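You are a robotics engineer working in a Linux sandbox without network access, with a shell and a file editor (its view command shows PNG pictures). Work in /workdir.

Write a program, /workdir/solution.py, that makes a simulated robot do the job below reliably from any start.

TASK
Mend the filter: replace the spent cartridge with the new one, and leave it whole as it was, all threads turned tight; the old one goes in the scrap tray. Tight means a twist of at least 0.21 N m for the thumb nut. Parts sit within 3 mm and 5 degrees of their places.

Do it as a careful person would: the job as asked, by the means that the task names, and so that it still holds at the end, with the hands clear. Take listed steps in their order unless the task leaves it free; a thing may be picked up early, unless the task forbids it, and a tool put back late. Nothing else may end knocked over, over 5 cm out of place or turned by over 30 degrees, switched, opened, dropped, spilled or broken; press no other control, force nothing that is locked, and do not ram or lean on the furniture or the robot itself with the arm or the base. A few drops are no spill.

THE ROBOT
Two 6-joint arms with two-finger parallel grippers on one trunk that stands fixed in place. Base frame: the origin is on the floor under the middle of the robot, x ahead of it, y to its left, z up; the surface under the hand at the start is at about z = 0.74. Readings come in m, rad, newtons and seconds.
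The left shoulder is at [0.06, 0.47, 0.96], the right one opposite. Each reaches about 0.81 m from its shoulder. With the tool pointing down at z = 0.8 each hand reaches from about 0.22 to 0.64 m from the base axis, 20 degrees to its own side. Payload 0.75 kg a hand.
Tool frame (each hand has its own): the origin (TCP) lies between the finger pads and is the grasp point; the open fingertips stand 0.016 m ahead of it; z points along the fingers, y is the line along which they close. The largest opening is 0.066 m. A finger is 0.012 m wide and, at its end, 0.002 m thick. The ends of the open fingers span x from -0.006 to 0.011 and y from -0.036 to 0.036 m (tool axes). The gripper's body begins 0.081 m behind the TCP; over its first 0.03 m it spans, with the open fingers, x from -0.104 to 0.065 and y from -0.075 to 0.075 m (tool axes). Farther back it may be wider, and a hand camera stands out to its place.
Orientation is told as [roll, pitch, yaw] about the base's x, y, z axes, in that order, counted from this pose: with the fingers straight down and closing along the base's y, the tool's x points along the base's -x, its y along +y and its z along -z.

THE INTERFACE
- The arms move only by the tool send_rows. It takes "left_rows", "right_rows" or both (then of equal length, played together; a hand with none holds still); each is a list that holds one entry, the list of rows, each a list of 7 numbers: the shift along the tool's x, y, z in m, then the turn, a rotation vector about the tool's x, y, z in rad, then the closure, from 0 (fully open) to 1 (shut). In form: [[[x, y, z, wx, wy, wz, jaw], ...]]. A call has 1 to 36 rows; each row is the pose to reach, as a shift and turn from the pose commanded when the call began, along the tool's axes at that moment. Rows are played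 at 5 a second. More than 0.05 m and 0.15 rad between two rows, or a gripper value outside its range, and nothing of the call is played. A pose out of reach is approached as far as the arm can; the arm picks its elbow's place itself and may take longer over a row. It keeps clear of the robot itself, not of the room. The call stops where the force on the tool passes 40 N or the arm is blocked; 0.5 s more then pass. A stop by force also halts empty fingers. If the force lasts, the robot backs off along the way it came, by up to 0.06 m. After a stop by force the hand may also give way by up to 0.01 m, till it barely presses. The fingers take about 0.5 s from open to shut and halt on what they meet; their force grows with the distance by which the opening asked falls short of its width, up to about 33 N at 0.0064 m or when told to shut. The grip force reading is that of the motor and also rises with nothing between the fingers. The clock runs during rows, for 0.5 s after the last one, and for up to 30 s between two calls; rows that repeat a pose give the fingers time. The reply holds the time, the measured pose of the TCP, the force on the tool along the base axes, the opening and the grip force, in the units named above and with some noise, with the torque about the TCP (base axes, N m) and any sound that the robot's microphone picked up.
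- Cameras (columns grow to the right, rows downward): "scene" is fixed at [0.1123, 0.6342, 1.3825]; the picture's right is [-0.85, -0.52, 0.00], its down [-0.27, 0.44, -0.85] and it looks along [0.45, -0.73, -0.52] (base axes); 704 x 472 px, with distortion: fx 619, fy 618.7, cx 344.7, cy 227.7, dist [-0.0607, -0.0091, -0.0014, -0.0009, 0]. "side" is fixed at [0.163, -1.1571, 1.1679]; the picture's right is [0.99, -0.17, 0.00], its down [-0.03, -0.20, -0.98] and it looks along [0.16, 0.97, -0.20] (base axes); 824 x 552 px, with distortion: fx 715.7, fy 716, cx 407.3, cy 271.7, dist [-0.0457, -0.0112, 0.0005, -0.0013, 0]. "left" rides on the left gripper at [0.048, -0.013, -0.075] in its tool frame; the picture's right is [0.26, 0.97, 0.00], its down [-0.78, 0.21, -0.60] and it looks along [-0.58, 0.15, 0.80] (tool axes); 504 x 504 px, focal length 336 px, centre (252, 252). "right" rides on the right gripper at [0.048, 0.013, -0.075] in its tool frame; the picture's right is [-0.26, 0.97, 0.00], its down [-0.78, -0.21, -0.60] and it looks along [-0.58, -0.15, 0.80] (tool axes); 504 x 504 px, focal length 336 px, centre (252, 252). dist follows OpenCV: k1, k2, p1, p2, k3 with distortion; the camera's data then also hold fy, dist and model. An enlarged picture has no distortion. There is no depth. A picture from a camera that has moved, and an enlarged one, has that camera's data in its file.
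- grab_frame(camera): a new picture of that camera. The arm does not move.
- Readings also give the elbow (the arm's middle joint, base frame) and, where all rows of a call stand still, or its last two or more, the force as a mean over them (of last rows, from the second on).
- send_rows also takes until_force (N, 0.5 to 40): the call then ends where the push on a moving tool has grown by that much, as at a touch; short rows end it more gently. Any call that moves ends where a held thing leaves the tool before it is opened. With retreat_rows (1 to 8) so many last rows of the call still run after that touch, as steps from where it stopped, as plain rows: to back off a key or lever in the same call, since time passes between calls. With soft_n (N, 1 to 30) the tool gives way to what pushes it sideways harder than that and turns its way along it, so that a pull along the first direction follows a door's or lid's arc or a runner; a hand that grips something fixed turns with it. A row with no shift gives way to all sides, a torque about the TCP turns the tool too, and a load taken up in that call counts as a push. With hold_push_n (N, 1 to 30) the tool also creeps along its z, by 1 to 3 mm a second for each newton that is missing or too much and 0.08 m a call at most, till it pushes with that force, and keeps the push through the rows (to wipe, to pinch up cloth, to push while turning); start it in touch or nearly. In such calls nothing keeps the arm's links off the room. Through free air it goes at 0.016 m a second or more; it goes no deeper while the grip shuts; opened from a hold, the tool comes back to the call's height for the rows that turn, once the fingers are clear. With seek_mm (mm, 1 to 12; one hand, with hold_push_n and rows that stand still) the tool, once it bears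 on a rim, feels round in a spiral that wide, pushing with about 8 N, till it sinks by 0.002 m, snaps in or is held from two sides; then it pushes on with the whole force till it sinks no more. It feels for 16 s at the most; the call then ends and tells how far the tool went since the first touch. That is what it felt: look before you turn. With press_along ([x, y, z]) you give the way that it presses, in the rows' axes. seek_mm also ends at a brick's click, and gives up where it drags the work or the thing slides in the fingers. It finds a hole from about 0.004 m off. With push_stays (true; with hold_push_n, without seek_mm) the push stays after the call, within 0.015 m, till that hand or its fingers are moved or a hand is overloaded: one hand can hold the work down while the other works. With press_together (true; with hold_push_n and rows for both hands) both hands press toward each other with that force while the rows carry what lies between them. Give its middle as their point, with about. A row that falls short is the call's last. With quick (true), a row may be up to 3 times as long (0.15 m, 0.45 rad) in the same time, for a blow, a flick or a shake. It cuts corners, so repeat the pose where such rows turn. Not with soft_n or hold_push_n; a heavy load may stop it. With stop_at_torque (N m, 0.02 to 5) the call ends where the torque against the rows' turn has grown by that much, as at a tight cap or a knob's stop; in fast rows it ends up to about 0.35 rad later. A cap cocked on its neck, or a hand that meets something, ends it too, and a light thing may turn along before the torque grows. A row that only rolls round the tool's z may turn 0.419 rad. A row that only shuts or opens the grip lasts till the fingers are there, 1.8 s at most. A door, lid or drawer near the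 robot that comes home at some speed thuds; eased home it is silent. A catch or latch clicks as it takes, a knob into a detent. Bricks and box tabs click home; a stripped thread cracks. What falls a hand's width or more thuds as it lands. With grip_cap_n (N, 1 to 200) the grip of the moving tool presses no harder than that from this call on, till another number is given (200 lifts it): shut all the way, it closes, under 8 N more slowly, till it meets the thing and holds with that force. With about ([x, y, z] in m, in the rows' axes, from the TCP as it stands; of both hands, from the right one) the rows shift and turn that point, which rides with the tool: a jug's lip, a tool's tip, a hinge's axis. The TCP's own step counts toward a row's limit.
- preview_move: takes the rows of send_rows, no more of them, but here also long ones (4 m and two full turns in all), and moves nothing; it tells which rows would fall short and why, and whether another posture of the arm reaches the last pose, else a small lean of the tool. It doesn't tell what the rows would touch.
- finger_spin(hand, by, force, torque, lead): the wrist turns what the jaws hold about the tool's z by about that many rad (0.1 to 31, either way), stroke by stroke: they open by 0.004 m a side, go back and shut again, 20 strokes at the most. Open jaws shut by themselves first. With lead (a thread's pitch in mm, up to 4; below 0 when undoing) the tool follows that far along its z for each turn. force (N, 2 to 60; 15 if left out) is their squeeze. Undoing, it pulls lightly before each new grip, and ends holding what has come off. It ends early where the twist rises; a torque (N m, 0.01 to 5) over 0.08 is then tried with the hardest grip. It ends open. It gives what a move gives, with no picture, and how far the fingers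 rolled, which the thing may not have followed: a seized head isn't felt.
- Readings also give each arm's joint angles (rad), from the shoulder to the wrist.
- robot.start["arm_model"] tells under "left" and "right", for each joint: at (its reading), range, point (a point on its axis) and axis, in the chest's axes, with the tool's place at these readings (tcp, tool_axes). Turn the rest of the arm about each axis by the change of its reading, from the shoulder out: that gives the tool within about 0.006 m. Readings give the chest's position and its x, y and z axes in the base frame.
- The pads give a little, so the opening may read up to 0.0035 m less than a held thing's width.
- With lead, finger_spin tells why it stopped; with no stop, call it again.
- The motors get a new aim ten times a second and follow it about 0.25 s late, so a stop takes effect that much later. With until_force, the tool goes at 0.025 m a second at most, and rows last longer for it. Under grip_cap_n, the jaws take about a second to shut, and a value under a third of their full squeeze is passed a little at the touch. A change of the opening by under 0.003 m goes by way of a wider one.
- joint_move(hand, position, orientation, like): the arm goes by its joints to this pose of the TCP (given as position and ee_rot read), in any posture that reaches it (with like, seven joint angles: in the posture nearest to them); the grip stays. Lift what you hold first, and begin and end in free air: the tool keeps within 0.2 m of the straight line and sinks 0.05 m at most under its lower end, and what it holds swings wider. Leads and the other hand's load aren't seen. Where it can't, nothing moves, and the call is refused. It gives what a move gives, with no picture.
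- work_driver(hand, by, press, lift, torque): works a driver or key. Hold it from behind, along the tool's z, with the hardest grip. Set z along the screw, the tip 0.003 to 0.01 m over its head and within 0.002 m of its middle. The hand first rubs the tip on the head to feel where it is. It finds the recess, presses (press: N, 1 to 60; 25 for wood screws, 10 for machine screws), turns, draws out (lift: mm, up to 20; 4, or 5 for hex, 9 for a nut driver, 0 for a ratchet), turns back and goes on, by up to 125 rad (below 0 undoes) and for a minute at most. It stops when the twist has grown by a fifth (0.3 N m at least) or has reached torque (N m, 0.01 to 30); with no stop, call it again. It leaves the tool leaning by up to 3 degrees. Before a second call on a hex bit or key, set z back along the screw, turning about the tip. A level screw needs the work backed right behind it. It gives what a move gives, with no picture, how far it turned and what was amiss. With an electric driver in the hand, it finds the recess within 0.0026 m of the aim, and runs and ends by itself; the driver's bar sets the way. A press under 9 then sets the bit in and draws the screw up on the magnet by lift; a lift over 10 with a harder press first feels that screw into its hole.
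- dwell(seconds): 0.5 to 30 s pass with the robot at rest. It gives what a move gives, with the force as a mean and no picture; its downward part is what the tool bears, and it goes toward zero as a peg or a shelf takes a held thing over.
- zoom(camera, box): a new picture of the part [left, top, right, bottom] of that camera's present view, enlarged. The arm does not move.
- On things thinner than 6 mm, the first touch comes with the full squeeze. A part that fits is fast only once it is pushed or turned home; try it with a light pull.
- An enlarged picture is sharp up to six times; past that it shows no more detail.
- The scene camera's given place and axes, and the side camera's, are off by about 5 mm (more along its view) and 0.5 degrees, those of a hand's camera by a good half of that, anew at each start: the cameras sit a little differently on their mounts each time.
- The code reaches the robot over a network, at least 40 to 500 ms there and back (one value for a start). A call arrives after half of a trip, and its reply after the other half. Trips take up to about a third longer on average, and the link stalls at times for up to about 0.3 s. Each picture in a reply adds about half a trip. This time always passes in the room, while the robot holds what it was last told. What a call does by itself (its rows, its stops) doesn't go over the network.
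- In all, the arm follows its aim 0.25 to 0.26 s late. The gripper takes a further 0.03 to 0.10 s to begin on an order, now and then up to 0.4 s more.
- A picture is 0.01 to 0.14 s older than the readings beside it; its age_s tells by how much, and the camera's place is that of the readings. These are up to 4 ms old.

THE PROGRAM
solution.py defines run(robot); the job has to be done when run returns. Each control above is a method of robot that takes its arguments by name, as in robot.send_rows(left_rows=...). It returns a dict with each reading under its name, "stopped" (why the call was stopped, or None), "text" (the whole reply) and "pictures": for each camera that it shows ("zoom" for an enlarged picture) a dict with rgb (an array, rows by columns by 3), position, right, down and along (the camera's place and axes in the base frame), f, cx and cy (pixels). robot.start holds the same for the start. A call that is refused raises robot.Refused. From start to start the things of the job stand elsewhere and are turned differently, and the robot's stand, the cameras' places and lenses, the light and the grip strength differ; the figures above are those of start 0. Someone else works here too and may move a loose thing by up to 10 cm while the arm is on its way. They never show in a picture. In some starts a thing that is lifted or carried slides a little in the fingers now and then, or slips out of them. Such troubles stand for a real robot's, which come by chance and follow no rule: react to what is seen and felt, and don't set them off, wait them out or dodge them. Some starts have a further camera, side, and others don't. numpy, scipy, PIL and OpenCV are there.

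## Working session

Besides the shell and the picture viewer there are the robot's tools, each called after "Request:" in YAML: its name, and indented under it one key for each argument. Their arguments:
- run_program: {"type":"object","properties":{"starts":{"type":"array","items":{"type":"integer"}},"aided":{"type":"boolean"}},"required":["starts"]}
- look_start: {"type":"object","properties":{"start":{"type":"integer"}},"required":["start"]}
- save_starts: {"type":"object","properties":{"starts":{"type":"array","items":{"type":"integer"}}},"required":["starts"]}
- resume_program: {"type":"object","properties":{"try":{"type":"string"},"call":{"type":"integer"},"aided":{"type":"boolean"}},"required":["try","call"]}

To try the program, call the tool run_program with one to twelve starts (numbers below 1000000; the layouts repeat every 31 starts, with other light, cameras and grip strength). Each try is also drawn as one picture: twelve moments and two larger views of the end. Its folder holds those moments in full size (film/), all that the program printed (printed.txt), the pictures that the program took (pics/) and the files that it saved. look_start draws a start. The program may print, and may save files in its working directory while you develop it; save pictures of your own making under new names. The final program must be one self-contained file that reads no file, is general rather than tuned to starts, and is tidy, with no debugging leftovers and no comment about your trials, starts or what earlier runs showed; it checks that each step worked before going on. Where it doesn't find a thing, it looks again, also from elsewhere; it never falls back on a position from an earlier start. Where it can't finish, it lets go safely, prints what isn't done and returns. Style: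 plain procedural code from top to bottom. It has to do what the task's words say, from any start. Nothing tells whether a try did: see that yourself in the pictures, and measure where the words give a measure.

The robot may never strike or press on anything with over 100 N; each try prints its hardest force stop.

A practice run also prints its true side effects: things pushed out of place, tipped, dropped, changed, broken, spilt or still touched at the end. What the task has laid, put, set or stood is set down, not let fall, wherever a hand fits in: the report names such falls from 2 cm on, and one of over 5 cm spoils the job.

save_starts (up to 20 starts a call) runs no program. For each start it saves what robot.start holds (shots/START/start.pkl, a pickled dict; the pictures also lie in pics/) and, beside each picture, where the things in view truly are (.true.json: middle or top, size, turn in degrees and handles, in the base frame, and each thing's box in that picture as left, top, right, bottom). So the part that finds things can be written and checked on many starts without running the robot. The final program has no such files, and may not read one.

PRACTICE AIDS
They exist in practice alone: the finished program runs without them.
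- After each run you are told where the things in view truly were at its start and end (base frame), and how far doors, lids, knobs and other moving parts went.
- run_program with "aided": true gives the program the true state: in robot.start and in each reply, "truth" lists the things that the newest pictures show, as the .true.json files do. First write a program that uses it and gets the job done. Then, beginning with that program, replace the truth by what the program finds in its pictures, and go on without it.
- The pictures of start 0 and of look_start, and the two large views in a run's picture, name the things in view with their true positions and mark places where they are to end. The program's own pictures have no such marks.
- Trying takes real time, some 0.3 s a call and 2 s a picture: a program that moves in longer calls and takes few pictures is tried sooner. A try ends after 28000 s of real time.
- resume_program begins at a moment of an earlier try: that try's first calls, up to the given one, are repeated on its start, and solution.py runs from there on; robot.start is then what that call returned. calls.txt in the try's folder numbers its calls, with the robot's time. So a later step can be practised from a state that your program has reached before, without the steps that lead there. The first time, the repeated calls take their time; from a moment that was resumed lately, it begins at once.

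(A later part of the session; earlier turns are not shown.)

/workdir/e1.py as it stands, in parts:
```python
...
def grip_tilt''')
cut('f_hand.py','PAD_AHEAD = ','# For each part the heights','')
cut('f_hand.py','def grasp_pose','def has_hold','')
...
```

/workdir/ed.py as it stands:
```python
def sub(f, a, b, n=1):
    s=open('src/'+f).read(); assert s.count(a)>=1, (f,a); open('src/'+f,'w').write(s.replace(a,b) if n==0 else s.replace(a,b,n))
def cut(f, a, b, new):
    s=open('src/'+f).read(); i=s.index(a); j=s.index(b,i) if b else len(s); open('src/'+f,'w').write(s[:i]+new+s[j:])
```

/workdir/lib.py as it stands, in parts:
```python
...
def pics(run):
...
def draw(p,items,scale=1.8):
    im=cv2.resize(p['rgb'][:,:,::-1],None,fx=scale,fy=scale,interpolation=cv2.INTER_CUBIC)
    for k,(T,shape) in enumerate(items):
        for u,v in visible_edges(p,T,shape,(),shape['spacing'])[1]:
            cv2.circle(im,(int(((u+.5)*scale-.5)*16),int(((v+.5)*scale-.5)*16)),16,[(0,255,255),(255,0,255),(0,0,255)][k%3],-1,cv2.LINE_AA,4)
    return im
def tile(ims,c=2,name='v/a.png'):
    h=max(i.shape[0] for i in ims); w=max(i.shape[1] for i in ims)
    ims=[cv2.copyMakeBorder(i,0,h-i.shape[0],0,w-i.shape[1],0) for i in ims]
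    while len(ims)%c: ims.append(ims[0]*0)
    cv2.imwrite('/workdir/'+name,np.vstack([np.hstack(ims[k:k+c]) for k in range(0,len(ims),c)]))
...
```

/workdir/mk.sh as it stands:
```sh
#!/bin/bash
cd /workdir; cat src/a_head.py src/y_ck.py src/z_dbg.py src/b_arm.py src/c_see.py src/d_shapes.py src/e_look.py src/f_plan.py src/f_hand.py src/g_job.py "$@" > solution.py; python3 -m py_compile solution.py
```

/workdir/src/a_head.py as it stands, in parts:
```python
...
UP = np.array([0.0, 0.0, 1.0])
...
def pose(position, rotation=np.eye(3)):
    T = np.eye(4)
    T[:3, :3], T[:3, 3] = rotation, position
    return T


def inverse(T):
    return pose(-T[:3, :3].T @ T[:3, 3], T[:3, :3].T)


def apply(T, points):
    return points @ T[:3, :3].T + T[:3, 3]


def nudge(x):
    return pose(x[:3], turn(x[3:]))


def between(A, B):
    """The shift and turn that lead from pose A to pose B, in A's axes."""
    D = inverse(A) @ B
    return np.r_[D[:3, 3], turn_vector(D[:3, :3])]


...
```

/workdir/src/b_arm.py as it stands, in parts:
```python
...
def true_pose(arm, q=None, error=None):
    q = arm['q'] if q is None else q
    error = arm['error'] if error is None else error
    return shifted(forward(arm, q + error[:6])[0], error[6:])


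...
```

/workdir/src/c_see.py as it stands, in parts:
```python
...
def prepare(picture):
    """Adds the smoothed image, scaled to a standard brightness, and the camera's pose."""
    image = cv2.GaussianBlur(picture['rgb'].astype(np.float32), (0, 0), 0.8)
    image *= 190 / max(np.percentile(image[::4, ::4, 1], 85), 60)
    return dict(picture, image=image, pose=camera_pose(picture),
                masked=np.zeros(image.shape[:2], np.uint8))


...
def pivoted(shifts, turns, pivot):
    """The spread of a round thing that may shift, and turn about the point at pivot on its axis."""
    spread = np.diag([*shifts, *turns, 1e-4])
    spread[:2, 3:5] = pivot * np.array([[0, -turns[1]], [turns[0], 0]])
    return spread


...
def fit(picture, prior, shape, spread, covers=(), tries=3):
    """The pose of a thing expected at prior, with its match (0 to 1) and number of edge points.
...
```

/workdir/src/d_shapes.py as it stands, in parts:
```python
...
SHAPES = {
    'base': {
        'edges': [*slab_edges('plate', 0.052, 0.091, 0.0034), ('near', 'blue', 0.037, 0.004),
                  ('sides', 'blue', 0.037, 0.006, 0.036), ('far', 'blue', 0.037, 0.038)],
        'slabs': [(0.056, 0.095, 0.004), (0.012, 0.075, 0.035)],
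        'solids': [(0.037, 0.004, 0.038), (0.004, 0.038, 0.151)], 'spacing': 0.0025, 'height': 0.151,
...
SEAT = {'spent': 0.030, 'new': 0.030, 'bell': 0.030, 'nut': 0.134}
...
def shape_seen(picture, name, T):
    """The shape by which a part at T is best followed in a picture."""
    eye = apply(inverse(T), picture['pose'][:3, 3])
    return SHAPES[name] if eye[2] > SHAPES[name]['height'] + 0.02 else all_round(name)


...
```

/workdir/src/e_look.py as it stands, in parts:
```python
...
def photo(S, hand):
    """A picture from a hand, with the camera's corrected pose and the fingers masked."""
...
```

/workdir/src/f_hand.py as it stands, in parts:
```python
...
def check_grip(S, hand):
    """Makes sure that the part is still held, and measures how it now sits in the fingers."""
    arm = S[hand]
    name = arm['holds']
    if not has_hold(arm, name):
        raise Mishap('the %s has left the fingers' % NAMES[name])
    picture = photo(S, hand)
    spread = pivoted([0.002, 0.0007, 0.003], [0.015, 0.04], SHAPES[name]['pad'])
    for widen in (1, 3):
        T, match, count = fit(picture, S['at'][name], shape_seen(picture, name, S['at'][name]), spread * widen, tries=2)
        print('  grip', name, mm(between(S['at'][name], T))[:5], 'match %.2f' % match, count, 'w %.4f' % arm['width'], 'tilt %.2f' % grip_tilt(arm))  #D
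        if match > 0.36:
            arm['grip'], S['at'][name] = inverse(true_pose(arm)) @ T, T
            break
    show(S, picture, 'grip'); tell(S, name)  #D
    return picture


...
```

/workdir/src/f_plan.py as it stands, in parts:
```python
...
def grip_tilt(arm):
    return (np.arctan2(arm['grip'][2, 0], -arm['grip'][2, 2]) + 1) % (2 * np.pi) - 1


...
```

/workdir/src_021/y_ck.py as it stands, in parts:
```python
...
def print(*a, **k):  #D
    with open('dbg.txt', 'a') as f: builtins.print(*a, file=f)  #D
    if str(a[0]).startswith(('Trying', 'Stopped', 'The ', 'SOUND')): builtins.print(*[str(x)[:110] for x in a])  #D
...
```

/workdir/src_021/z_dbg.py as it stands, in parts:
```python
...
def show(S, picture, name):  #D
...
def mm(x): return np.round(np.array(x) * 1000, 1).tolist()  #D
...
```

View /workdir/v/a.png

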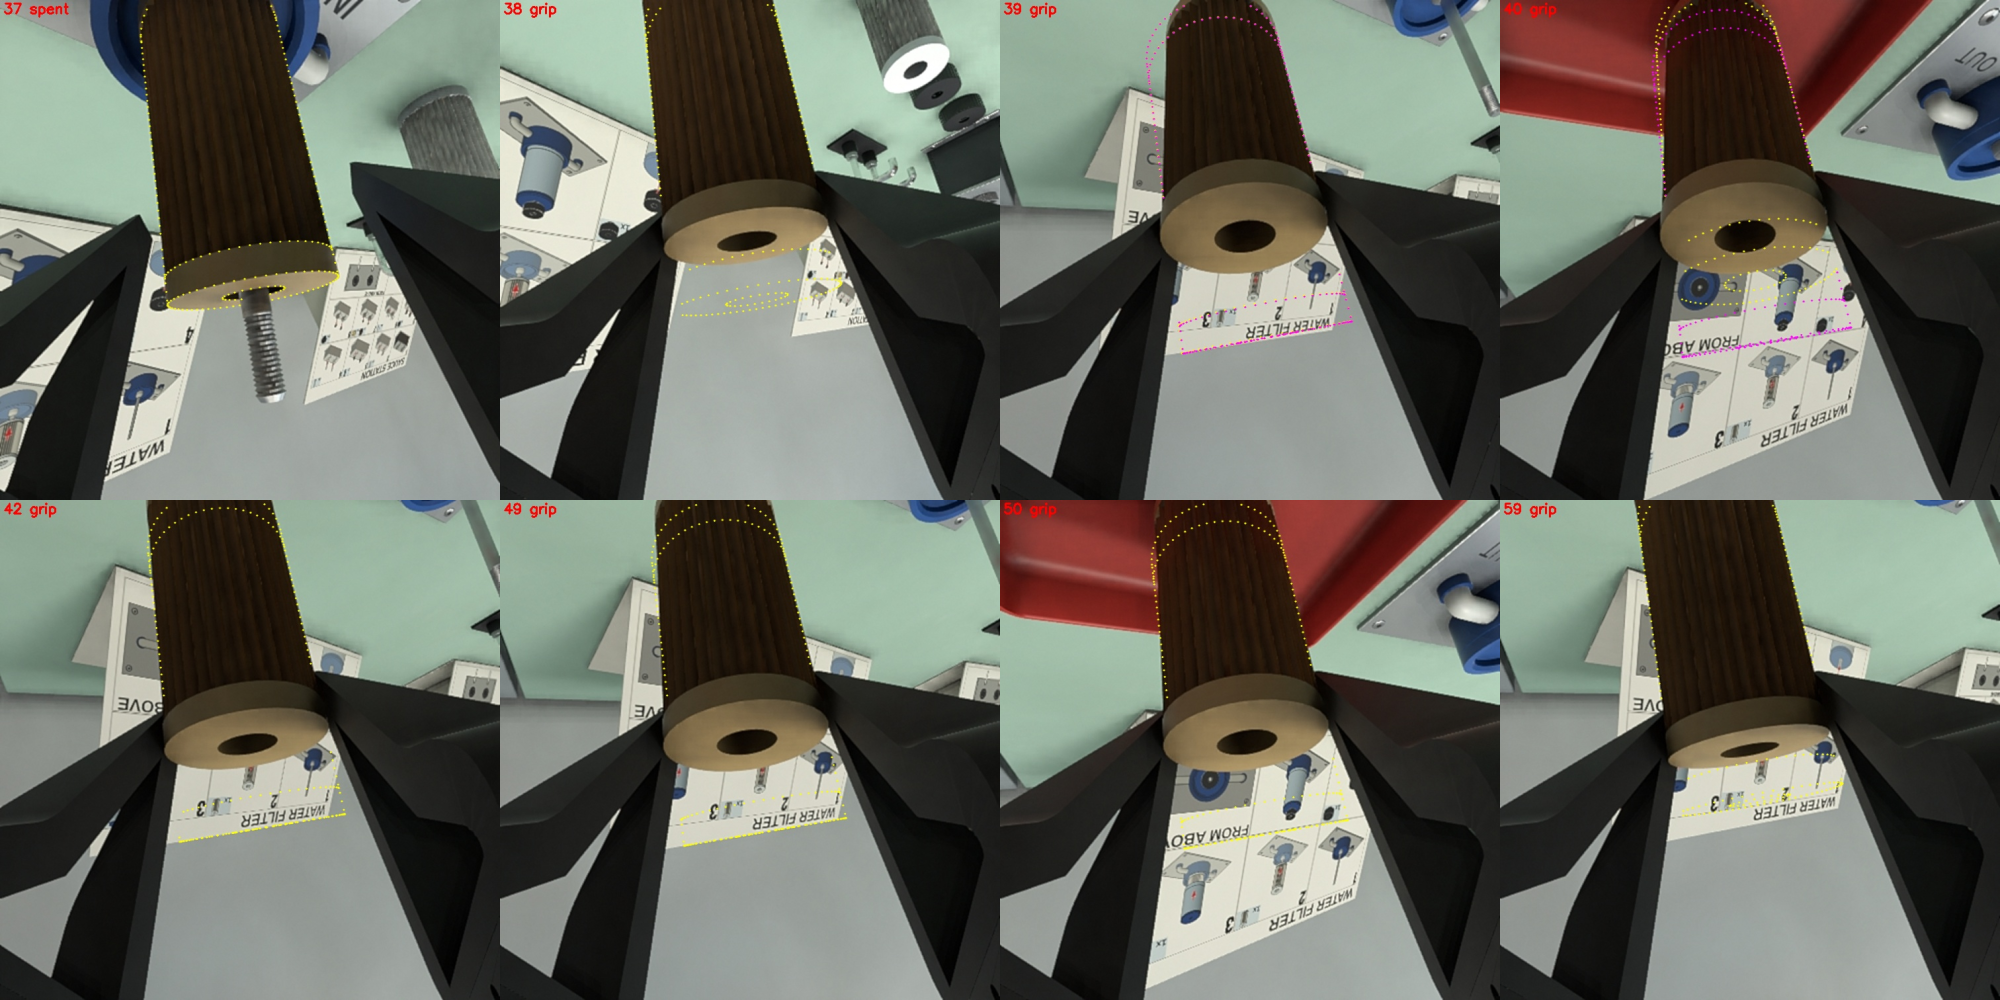

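```bash
cd /workdir && export OPENBLAS_NUM_THREADS=1; python3 - <<'E'
import re,glob,numpy as np,collections
d=collections.defaultdict(list)
for f in glob.glob('runs/02[0-3]_start*/dbg.txt')+glob.glob('runs/01[89]_start*/dbg.txt'):
    for l in open(f):
        m=re.match(r'  grip (\w+) \[(.*)\] match ([\d.]+) (\d+) w [\d.]+ tilt ([-\d.]+)',l)
        if m: d[m[1]].append((float(m[3]),int(m[4]),float(m[5]),*map(float,m[2].split(','))))
for k,v in d.items():
    v=np.array(v); print(k,len(v),'match pct',np.percentile(v[:,0],[1,5,10,25,50,75,95]).round(2),'count',np.percentile(v[:,1],[5,50,95]))
    for lo,hi in ((-1,0.3),(0.3,0.6),(0.6,2)):
        s=v[(v[:,2]>lo)&(v[:,2]<=hi)]
        if len(s): print('   tilt',lo,hi,len(s),np.percentile(s[:,0],[1,5,10,25,50,75]).round(2), 'dz>2mm:',(abs(s[:,5])>2).sum())
E
ls runs | tail -60 | tr '\n' ' '; df -h /workdir | tail -1
```

```text
nut 190 match pct [0.45 0.53 0.6  0.65 0.69 0.73 0.78] count [71. 73. 79.]
   tilt -1 0.3 184 [0.49 0.54 0.6  0.66 0.69 0.73] dz>2mm: 2
   tilt 0.6 2 3 [0.74 0.75 0.76 0.78 0.82 0.82] dz>2mm: 0
bell 307 match pct [0.49 0.53 0.55 0.57 0.59 0.63 0.7 ] count [103. 167. 179.]
   tilt -1 0.3 249 [0.51 0.53 0.54 0.57 0.59 0.61] dz>2mm: 10
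   tilt 0.3 0.6 4 [0.55 0.56 0.56 0.58 0.6  0.62] dz>2mm: 0
   tilt 0.6 2 50 [0.45 0.56 0.59 0.63 0.67 0.7 ] dz>2mm: 2
spent 134 match pct [0.26 0.4  0.48 0.6  0.66 0.71 0.78] count [138.65 230.   269.85]
   tilt -1 0.3 36 [0.58 0.59 0.6  0.61 0.63 0.64] dz>2mm: 0
   tilt 0.3 0.6 17 [0.52 0.55 0.57 0.58 0.69 0.72] dz>2mm: 1
   tilt 0.6 2 81 [0.26 0.33 0.41 0.61 0.7  0.73] dz>2mm: 14
new 166 match pct [0.53 0.56 0.57 0.59 0.62 0.65 0.8 ] count [136. 232. 245.]
   tilt -1 0.3 95 [0.53 0.56 0.56 0.58 0.6  0.62] dz>2mm: 2
   tilt 0.3 0.6 26 [0.58 0.58 0.59 0.59 0.62 0.63] dz>2mm: 1
   tilt 0.6 2 45 [0.56 0.61 0.63 0.69 0.73 0.78] dz>2mm: 0
018_start11 018_start15 018_start16 018_start19 018_start21 018_start22 018_start24 018_start27 018_start29 018_start4 018_start6 019_start0 019_start10 019_start13 019_start18 019_start19 019_start2 019_start23 019_start3 019_start5 019_start7 019_start8 019_start9 020_start0 021_start0 021_start10 021_start13 021_start18 021_start19 021_start22 021_start23 021_start3 021_start5 021_start7 021_start8 021_start9 022_start0 022_start10 022_start13 022_start18 022_start19 022_start22 022_start23 022_start3 022_start5 022_start7 022_start8 022_start9 023_start1 023_start18 023_start19 023_start2 023_start21 023_start23 023_start27 023_start36 023_start4 023_start47 023_start55 023_start57 /dev/vda        252G  7.9G   74G  10% /
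```

```bash
cd /workdir && export OPENBLAS_NUM_THREADS=1; cat > t30.py <<'E'
import lib; lib.print=lambda *a,**k:None
from lib import *
import builtins; print=builtins.print
import random
cases=[]
for r in sorted(glob.glob('runs/021_start*')+glob.glob('runs/023_start*')):
    r=r.split('/')[1]
    P=pics(r)
    for n,p in P.items():
        if p['name']!='grip': continue
        cam=p['pose'] @ inverse(p['on tool'])
        name=min(SEAT,key=lambda k: np.linalg.norm(apply(p['things'][k],UP*SHAPES[k]['pad'])-cam[:3,3]) if k in p['things'] else 9)
        q={k:v for k,v in p.items() if k not in ('image',)}
        q['rgb']=cv2.imencode('.png',q['rgb'])[1]; q['masked']=cv2.imencode('.png',q['masked'])[1]
        cases.append((r,n,name,q))
print(len(cases))
pickle.dump(cases,open('grips.pkl','wb'))
E
python3 t30.py; ls -la grips.pkl
```

```text
522
-rw-r--r-- 1 agent agent 173601663 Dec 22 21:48 grips.pkl
```

```bash
cd /workdir && export OPENBLAS_NUM_THREADS=1; cat > t31.py <<'E'
import lib; lib.print=lambda *a,**k:None
from lib import *
import builtins; print=builtins.print
cases=pickle.load(open('grips.pkl','rb'))
def load(q):
    p=dict(q); p['rgb']=cv2.imdecode(q['rgb'],-1); m=cv2.imdecode(q['masked'],-1)
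    o=prepare(p); o['pose']=q['pose']; o['masked']=m; return o
def old(picture,name,held):
    spread = pivoted([0.002, 0.0007, 0.003], [0.015, 0.04], SHAPES[name]['pad'])
    for widen in (1, 3):
        T, match, count = fit(picture, held, shape_seen(picture, name, held), spread * widen, tries=2)
        if match > 0.36: return T,match
    return held,0
def new(picture,name,held,log=None):
    pad=SHAPES[name]['pad']
    spread = pivoted([0.002, 0.0007, 0.003], [0.015, 0.04], pad)
    shape=shape_seen(picture, name, held)
    best=(0.36,held,0)
    reach=min(SHAPES[name]['height']/5,0.018)
    for share,widen in ((0,1),(0,3),(0.5,2.5),(1,2.5),(-0.5,2.5)):
        guess=held@pose(-UP*reach*share)
        T, match, count = fit(picture, guess, shape_seen(picture, name, guess), spread * widen, tries=2)
        if log is not None: log.append((round(match,2),count,mm(between(held,T))[:5]))
        m=match-0.04*(widen>1)
        if m>best[0]: best=(m,T,match)
    return best[1:]
if __name__=='__main__':
    part=int(sys.argv[1]); rng=np.random.default_rng(part)
    res={}
    t0=time.time()
    for k,(r,n,name,q) in enumerate(cases):
        if k%6!=part or r=='023_start47' and name=='spent': continue
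        p=load(q); T=q['things'][name]; pad=SHAPES[name]['pad']
        for kind in ('still','slid'):
            if kind=='still': x=rng.normal(size=6)*[0.001,0.0003,0.001,0.005,0.015,0]
            else: x=np.r_[rng.normal()*0.003,0,rng.uniform(0,0.02 if name!='nut' else 0.006),0,rng.normal()*0.1,0]
            held=T@pose(UP*pad)@nudge(x)@pose(-UP*pad)
            for f in (old,new):
                E,m=f(p,name,held)
                e=np.linalg.norm(E[:3,3]-T[:3,3])*1000
                res.setdefault((name,kind,f.__name__),[]).append(e)
                if f is new and e>3: print(r,n,name,kind,mm(x)[:5],'err',mm(between(T,E))[:5],round(m,2))
    for k,v in sorted(res.items()): print(k,len(v),np.percentile(v,[50,90]).round(1),'>3mm',sum(np.array(v)>3))
    print(time.time()-t0)
E
python3 t31.py 0 > o0.txt & python3 t31.py 3 > o1.txt; wait; cat o0.txt o1.txt | cut -c1-170
```

```text
021_start23 119 bell still [-0.2, 0.2, -0.0, -2.8, -13.0] err [7.6, -3.7, 2.9, -36.6, -70.3] 0.58
021_start23 119 bell slid [-0.2, 0.0, 9.9, 0.0, -64.9] err [7.9, -3.8, 2.9, -38.5, -74.2] 0.58
021_start7 66 new slid [1.9, 0.0, 16.3, 0.0, -377.2] err [28.4, -0.0, 21.3, -0.0, -377.2] 0
('bell', 'slid', 'new') 31 [0.  0.1] >3mm 1
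('bell', 'slid', 'old') 31 [0.  5.4] >3mm 4
('bell', 'still', 'new') 31 [0. 0.] >3mm 1
('bell', 'still', 'old') 31 [0. 0.] >3mm 1
('new', 'slid', 'new') 14 [0.1 1. ] >3mm 1
('new', 'slid', 'old') 14 [ 0.8 20.3] >3mm 5
('new', 'still', 'new') 14 [0.  0.2] >3mm 0
('new', 'still', 'old') 14 [0.  0.2] >3mm 0
('nut', 'slid', 'new') 23 [0.1 0.4] >3mm 0
('nut', 'slid', 'old') 23 [0.2 0.7] >3mm 0
('nut', 'still', 'new') 23 [0.1 0.1] >3mm 0
('nut', 'still', 'old') 23 [0.1 0.1] >3mm 0
('spent', 'slid', 'new') 16 [0.  0.2] >3mm 0
('spent', 'slid', 'old') 16 [0.2 9.4] >3mm 4
('spent', 'still', 'new') 16 [0.  0.1] >3mm 0
('spent', 'still', 'old') 16 [0.  0.1] >3mm 0
50.986902952194214
('bell', 'slid', 'new') 36 [0.  0.1] >3mm 0
('bell', 'slid', 'old') 36 [ 0.  11.1] >3mm 6
('bell', 'still', 'new') 36 [0. 0.] >3mm 0
('bell', 'still', 'old') 36 [0. 0.] >3mm 0
('new', 'slid', 'new') 15 [0.1 0.7] >3mm 0
('new', 'slid', 'old') 15 [ 0.5 15.7] >3mm 4
('new', 'still', 'new') 15 [0.  0.6] >3mm 0
('new', 'still', 'old') 15 [0.  0.6] >3mm 0
('nut', 'slid', 'new') 19 [0.2 0.4] >3mm 0
('nut', 'slid', 'old') 19 [0.2 0.6] >3mm 0
('nut', 'still', 'new') 19 [0.1 0.2] >3mm 0
('nut', 'still', 'old') 19 [0.1 0.2] >3mm 0
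('spent', 'slid', 'new') 15 [0.  0.1] >3mm 0
('spent', 'slid', 'old') 15 [ 0.1 17.4] >3mm 5
('spent', 'still', 'new') 15 [0.  0.1] >3mm 0
('spent', 'still', 'old') 15 [0.  0.1] >3mm 0
50.97025012969971
```

```bash
cd /workdir && export OPENBLAS_NUM_THREADS=1; cat > t32.py <<'E'
from t31 import *
seq=[(n,load(q),q) for r,n,name,q in cases if r=='023_start47' and name=='spent']
ims=[]
p=seq[0][1]; g=inverse(p['pose'])@seq[0][2]['things']['spent']
for n,p,q in seq[:7]:
    log=[]; T,m=new(p,'spent',p['pose']@g,log); g=inverse(p['pose'])@T
    print(n,round(m,2),mm(between(q['things']['spent'],T))[:5],[l[:2] for l in log])
    ims.append(draw(p,[(T,shape_seen(p,'spent',T))],1.0))
for r,n,name,q in cases:
    if r=='021_start23' and n==119:
        p=load(q); log=[]; T,m=new(p,name,q['things'][name],log); print(log)
        ims.append(draw(p,[(T,shape_seen(p,name,T)),(q['things'][name],shape_seen(p,name,T))],1.0))
tile(ims,4)
E
python3 t32.py
```

```text
38 0.76 [0.5, -0.1, -16.9, -1.2, -11.1] [(np.float64(0.38), 258), (np.float64(0.76), 217), (np.float64(0.76), 215), (np.float64(0.76), 215), (np.float64(0.76), 217)]
39 0.73 [19.5, -0.1, -15.0, -1.7, -239.7] [(np.float64(0.29), 231), (np.float64(0.73), 247), (np.float64(0.73), 247), (np.float64(0.73), 247), (np.float64(0.73), 247)]
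40 0.64 [19.7, -0.1, -14.7, -2.2, -243.2] [(np.float64(0.64), 247), (np.float64(0.64), 247), (np.float64(0.64), 247), (np.float64(0.31), 289), (np.float64(0.64), 247)]
42 0.78 [4.9, -0.6, -23.2, -11.1, -94.3] [(np.float64(0.78), 218), (np.float64(0.78), 218), (np.float64(0.78), 218), (np.float64(0.35), 257), (np.float64(0.78), 218)]
49 0.77 [7.9, -0.1, -24.1, -5.1, -156.8] [(np.float64(0.77), 228), (np.float64(0.77), 228), (np.float64(0.77), 228), (np.float64(0.77), 228), (np.float64(0.77), 228)]
50 0.69 [7.5, 0.1, -24.8, -1.5, -148.9] [(np.float64(0.69), 228), (np.float64(0.69), 228), (np.float64(0.69), 228), (np.float64(0.33), 263), (np.float64(0.69), 227)]
52 0.77 [0.3, 0.0, -20.3, 0.3, -5.9] [(np.float64(0.77), 210), (np.float64(0.77), 210), (np.float64(0.77), 210), (np.float64(0.33), 247), (np.float64(0.77), 210)]
[(np.float64(0.58), 127, [7.5, -3.7, 2.9, -36.1, -69.2]), (np.float64(0.51), 131, [7.5, -3.6, 7.9, -38.7, -72.7]), (np.float64(0.58), 125, [7.9, -3.8, 2.9, -38.4, -73.8]), (np.float64(0.58), 125, [7.8, -3.8, 2.9, -38.3, -73.8]), (np.float64(0.51), 131, [7.5, -3.6, 7.9, -38.5, -72.6])]
```

View /workdir/v/a.png

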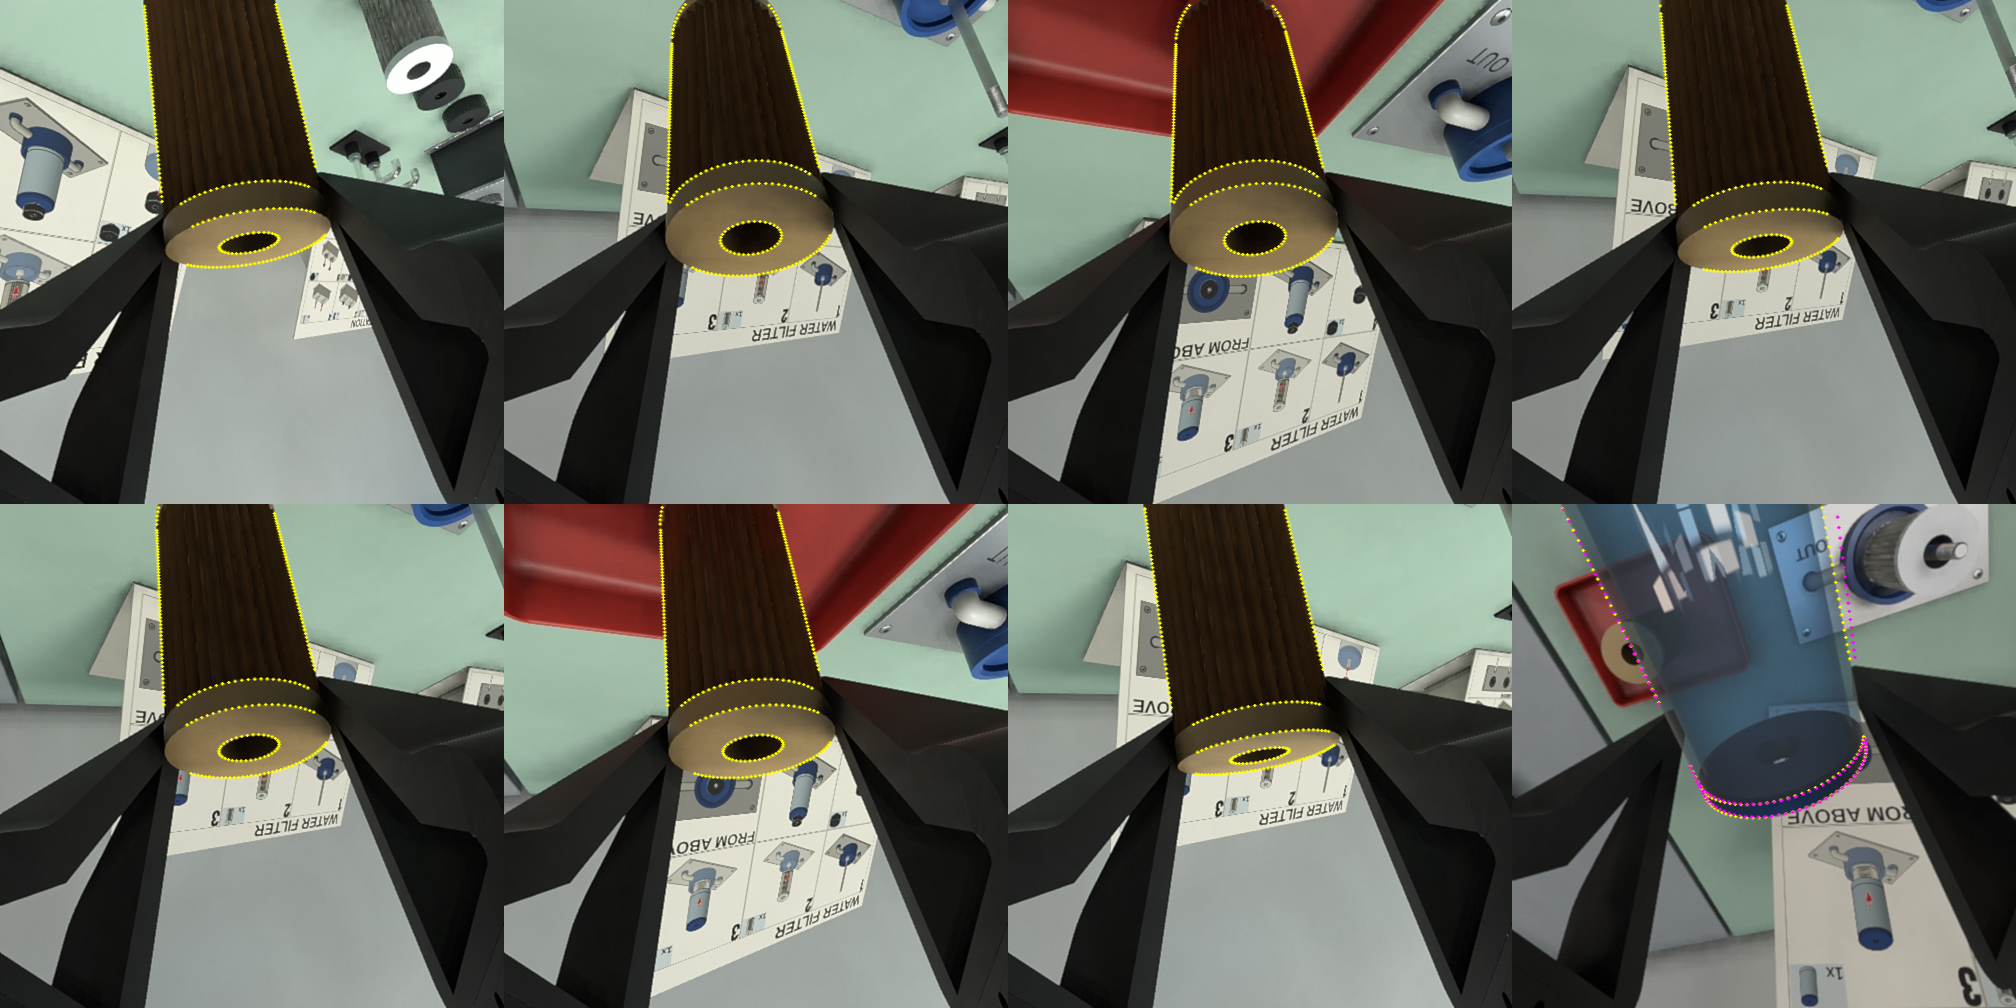

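```bash
cd /workdir && export OPENBLAS_NUM_THREADS=1; cat ed.py; python3 - <<'E'
from ed import *
cut('f_hand.py',"    picture = photo(S, hand)\n    spread = pivoted([0.002, 0.0007","    show(S, picture, 'grip')",
'''    picture, held, best = photo(S, hand), S['at'][name], 0.36
    spread = pivoted([0.002, 0.0007, 0.003], [0.015, 0.04], SHAPES[name]['pad'])
    for slide, widen in ((0, 1), (0, 3), (0.09, 2.5), (0.18, 2.5), (-0.09, 2.5)):
        guess = held @ pose(-UP * slide * SHAPES[name]['height'])
        T, match, count = fit(picture, guess, shape_seen(picture, name, guess), spread * widen, tries=2)
        merit = match - 0.04 * (widen > 1)
        if merit > best:
            arm['grip'], S['at'][name], best = inverse(true_pose(arm)) @ T, T, merit
            picture['best'] = picture['marks'][-1:]  #D
    picture['marks'] = picture.get('best', [])  #D
    print('  grip', name, mm(between(held, S['at'][name]))[:5], 'match %.2f' % best, count, 'w %.4f' % arm['width'], 'tilt %.2f' % grip_tilt(arm))  #D
''')
E
grep -n "def check_grip" -A22 src/f_hand.py; python3 - <<'E'
import pickle,glob,numpy as np
for r in sorted(glob.glob('/workdir/runs/01[6-9]_start*')+glob.glob('/workdir/runs/02[013]_start*')):
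    try: L=pickle.load(open(r+'/log.pkl','rb'))
    except Exception as e: continue
    last={}
    for e in L:
        if isinstance(e,dict) and e.get('kind')=='truth' and e['name'] in ('scrap tray','leaflet'):
            c=np.array(e['centre']); k=e['name']
            if k=='scrap tray' and k in last and np.linalg.norm(c-last[k])>0.01: print(r[-12:],k,e['t'],last[k],c)
            last[k]=c
E
```

```text
def sub(f, a, b, n=1):
    s=open('src/'+f).read(); assert s.count(a)>=1, (f,a); open('src/'+f,'w').write(s.replace(a,b) if n==0 else s.replace(a,b,n))
def cut(f, a, b, new):
    s=open('src/'+f).read(); i=s.index(a); j=s.index(b,i) if b else len(s); open('src/'+f,'w').write(s[:i]+new+s[j:])
23:def check_grip(S, hand):
24-    """Makes sure that the part is still held, and measures how it now sits in the fingers."""
25-    arm = S[hand]
26-    name = arm['holds']
27-    if not has_hold(arm, name):
28-        raise Mishap('the %s has left the fingers' % NAMES[name])
29-    picture, held, best = photo(S, hand), S['at'][name], 0.36
30-    spread = pivoted([0.002, 0.0007, 0.003], [0.015, 0.04], SHAPES[name]['pad'])
31-    for slide, widen in ((0, 1), (0, 3), (0.09, 2.5), (0.18, 2.5), (-0.09, 2.5)):
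32-        guess = held @ pose(-UP * slide * SHAPES[name]['height'])
33-        T, match, count = fit(picture, guess, shape_seen(picture, name, guess), spread * widen, tries=2)
34-        merit = match - 0.04 * (widen > 1)
35-        if merit > best:
36-            arm['grip'], S['at'][name], best = inverse(true_pose(arm)) @ T, T, merit
37-            picture['best'] = picture['marks'][-1:]  #D
38-    picture['marks'] = picture.get('best', [])  #D
39-    print('  grip', name, mm(between(held, S['at'][name]))[:5], 'match %.2f' % best, count, 'w %.4f' % arm['width'], 'tilt %.2f' % grip_tilt(arm))  #D
40-    show(S, picture, 'grip'); tell(S, name)  #D
41-    return picture
42-
43-
44-def come_near(S, hand, name, tilt, roll):
45-    """Takes the open hand by way of a view of the filter to a close view of a part."""
s/019_start0 scrap tray 227.6 [ 0.423 -0.195  0.754] [ 0.422 -0.212  0.754]
/019_start10 scrap tray 207.9 [ 0.423 -0.095  0.754] [ 0.422 -0.126  0.754]
/019_start18 scrap tray 208.3 [ 0.373 -0.295  0.754] [ 0.374 -0.317  0.754]
/019_start19 scrap tray 198.6 [ 0.373 -0.298  0.754] [ 0.373 -0.319  0.754]
/019_start23 scrap tray 241.9 [ 0.423 -0.245  0.754] [ 0.423 -0.29   0.754]
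s/019_start9 scrap tray 277.6 [ 0.423 -0.195  0.754] [ 0.425 -0.21   0.754]
/021_start10 scrap tray 206.6 [ 0.423 -0.095  0.754] [ 0.422 -0.114  0.754]
/021_start22 scrap tray 276.6 [ 0.472 -0.151  0.754] [ 0.482 -0.163  0.754]
/021_start22 scrap tray 280.9 [ 0.482 -0.163  0.754] [ 0.472 -0.167  0.754]
s/021_start7 scrap tray 215.4 [ 0.473 -0.145  0.754] [ 0.473 -0.155  0.754]
s/021_start9 scrap tray 445.2 [ 0.428 -0.183  0.754] [ 0.428 -0.186  0.961]
s/021_start9 scrap tray 447.3 [ 0.428 -0.186  0.961] [ 0.362 -0.173  0.959]
s/021_start9 scrap tray 451.4 [ 0.362 -0.173  0.959] [ 0.394 -0.161  0.914]
s/021_start9 scrap tray 455.4 [ 0.394 -0.161  0.914] [ 0.392 -0.16   0.775]
s/021_start9 scrap tray 458.8 [ 0.393 -0.159  0.775] [ 0.393 -0.158  0.754]
s/021_start9 scrap tray 523.7 [ 0.39  -0.158  0.754] [ 0.393 -0.159  0.961]
s/021_start9 scrap tray 527.0 [ 0.393 -0.159  0.961] [ 0.343 -0.124  0.915]
s/021_start9 scrap tray 530.8 [ 0.343 -0.124  0.915] [ 0.343 -0.125  0.778]
s/021_start9 scrap tray 534.9 [ 0.343 -0.125  0.778] [ 0.348 -0.12   0.756]
s/021_start9 scrap tray 597.7 [ 0.345 -0.12   0.757] [ 0.346 -0.121  0.961]
s/021_start9 scrap tray 600.9 [ 0.347 -0.121  0.961] [ 0.303 -0.097  0.915]
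s/021_start9 scrap tray 604.8 [ 0.303 -0.097  0.915] [ 0.302 -0.097  0.777]
s/021_start9 scrap tray 608.2 [ 0.302 -0.097  0.777] [ 0.307 -0.089  0.766]
s/021_start9 scrap tray 669.1 [ 0.305 -0.089  0.765] [ 0.307 -0.091  0.961]
s/021_start9 scrap tray 672.5 [ 0.307 -0.091  0.961] [ 0.276 -0.035  0.915]
s/021_start9 scrap tray 676.4 [ 0.276 -0.035  0.915] [ 0.274 -0.036  0.776]
s/021_start9 scrap tray 679.9 [ 0.274 -0.036  0.776] [ 0.28  -0.026  0.768]
s/021_start9 scrap tray 685.1 [ 0.28  -0.026  0.768] [ 0.282 -0.028  0.962]
s/021_start9 scrap tray 689.2 [ 0.282 -0.028  0.962] [ 0.168 -0.2    1.009]
s/021_start9 scrap tray 692.6 [ 0.168 -0.201  1.009] [ 0.261 -0.276  1.006]
s/021_start9 scrap tray 695.9 [ 0.261 -0.276  1.006] [ 0.316 -0.379  1.007]
s/021_start9 scrap tray 699.3 [ 0.316 -0.379  1.007] [ 0.278 -0.299  1.007]
s/021_start9 scrap tray 714.7 [ 0.278 -0.298  1.008] [ 0.325 -0.437  1.005]
s/021_start9 scrap tray 717.8 [ 0.325 -0.437  1.005] [ 0.292 -0.323  1.008]
s/021_start9 scrap tray 721.1 [ 0.292 -0.323  1.008] [ 0.22  -0.233  1.007]
s/021_start9 scrap tray 724.5 [ 0.22  -0.233  1.007] [ 0.116 -0.18   1.007]
s/021_start9 scrap tray 728.8 [ 0.116 -0.18   1.007] [ 0.279 -0.299  1.005]
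s/021_start9 scrap tray 748.5 [ 0.279 -0.299  1.006] [ 0.278 -0.299  0.964]
s/021_start9 scrap tray 752.1 [ 0.278 -0.299  0.964] [ 0.168 -0.201  1.006]
s/021_start9 scrap tray 755.5 [ 0.168 -0.201  1.006] [ 0.261 -0.276  1.007]
s/021_start9 scrap tray 758.7 [ 0.261 -0.276  1.007] [ 0.316 -0.379  1.006]
```

```bash
cd /workdir && export OPENBLAS_NUM_THREADS=1; ./mk.sh && timeout 550 python3 mock.py 0 2>&1 | tail -5
```

```text
  File "<string>", line 1565, in put_aside
  File "<string>", line 1340, in pick
  File "<string>", line 1327, in lift
  File "<string>", line 1280, in check_grip
KeyError: 'marks'
```

```bash
cd /workdir && export OPENBLAS_NUM_THREADS=1; python3 - <<'E'
from ed import *
sub('f_hand.py',"picture['marks'][-1:]","picture.get('marks', [])[-1:]")
E
./mk.sh && timeout 550 python3 mock.py 0 2>&1 | tail -5
```

```text
The thumb nut was tightened with 0.35 N m.
end t 438 {'base': [0.0, 0.0, 0.0], 'new': [-0.0, 0.0, 30.0], 'tray': [-10.0, -215.0, 0.0], 'spent': [-10.0, -215.0, 2.0], 'bell': [-0.0, 0.0, 30.0], 'nut': [0.0, 0.0, 134.0]}
```

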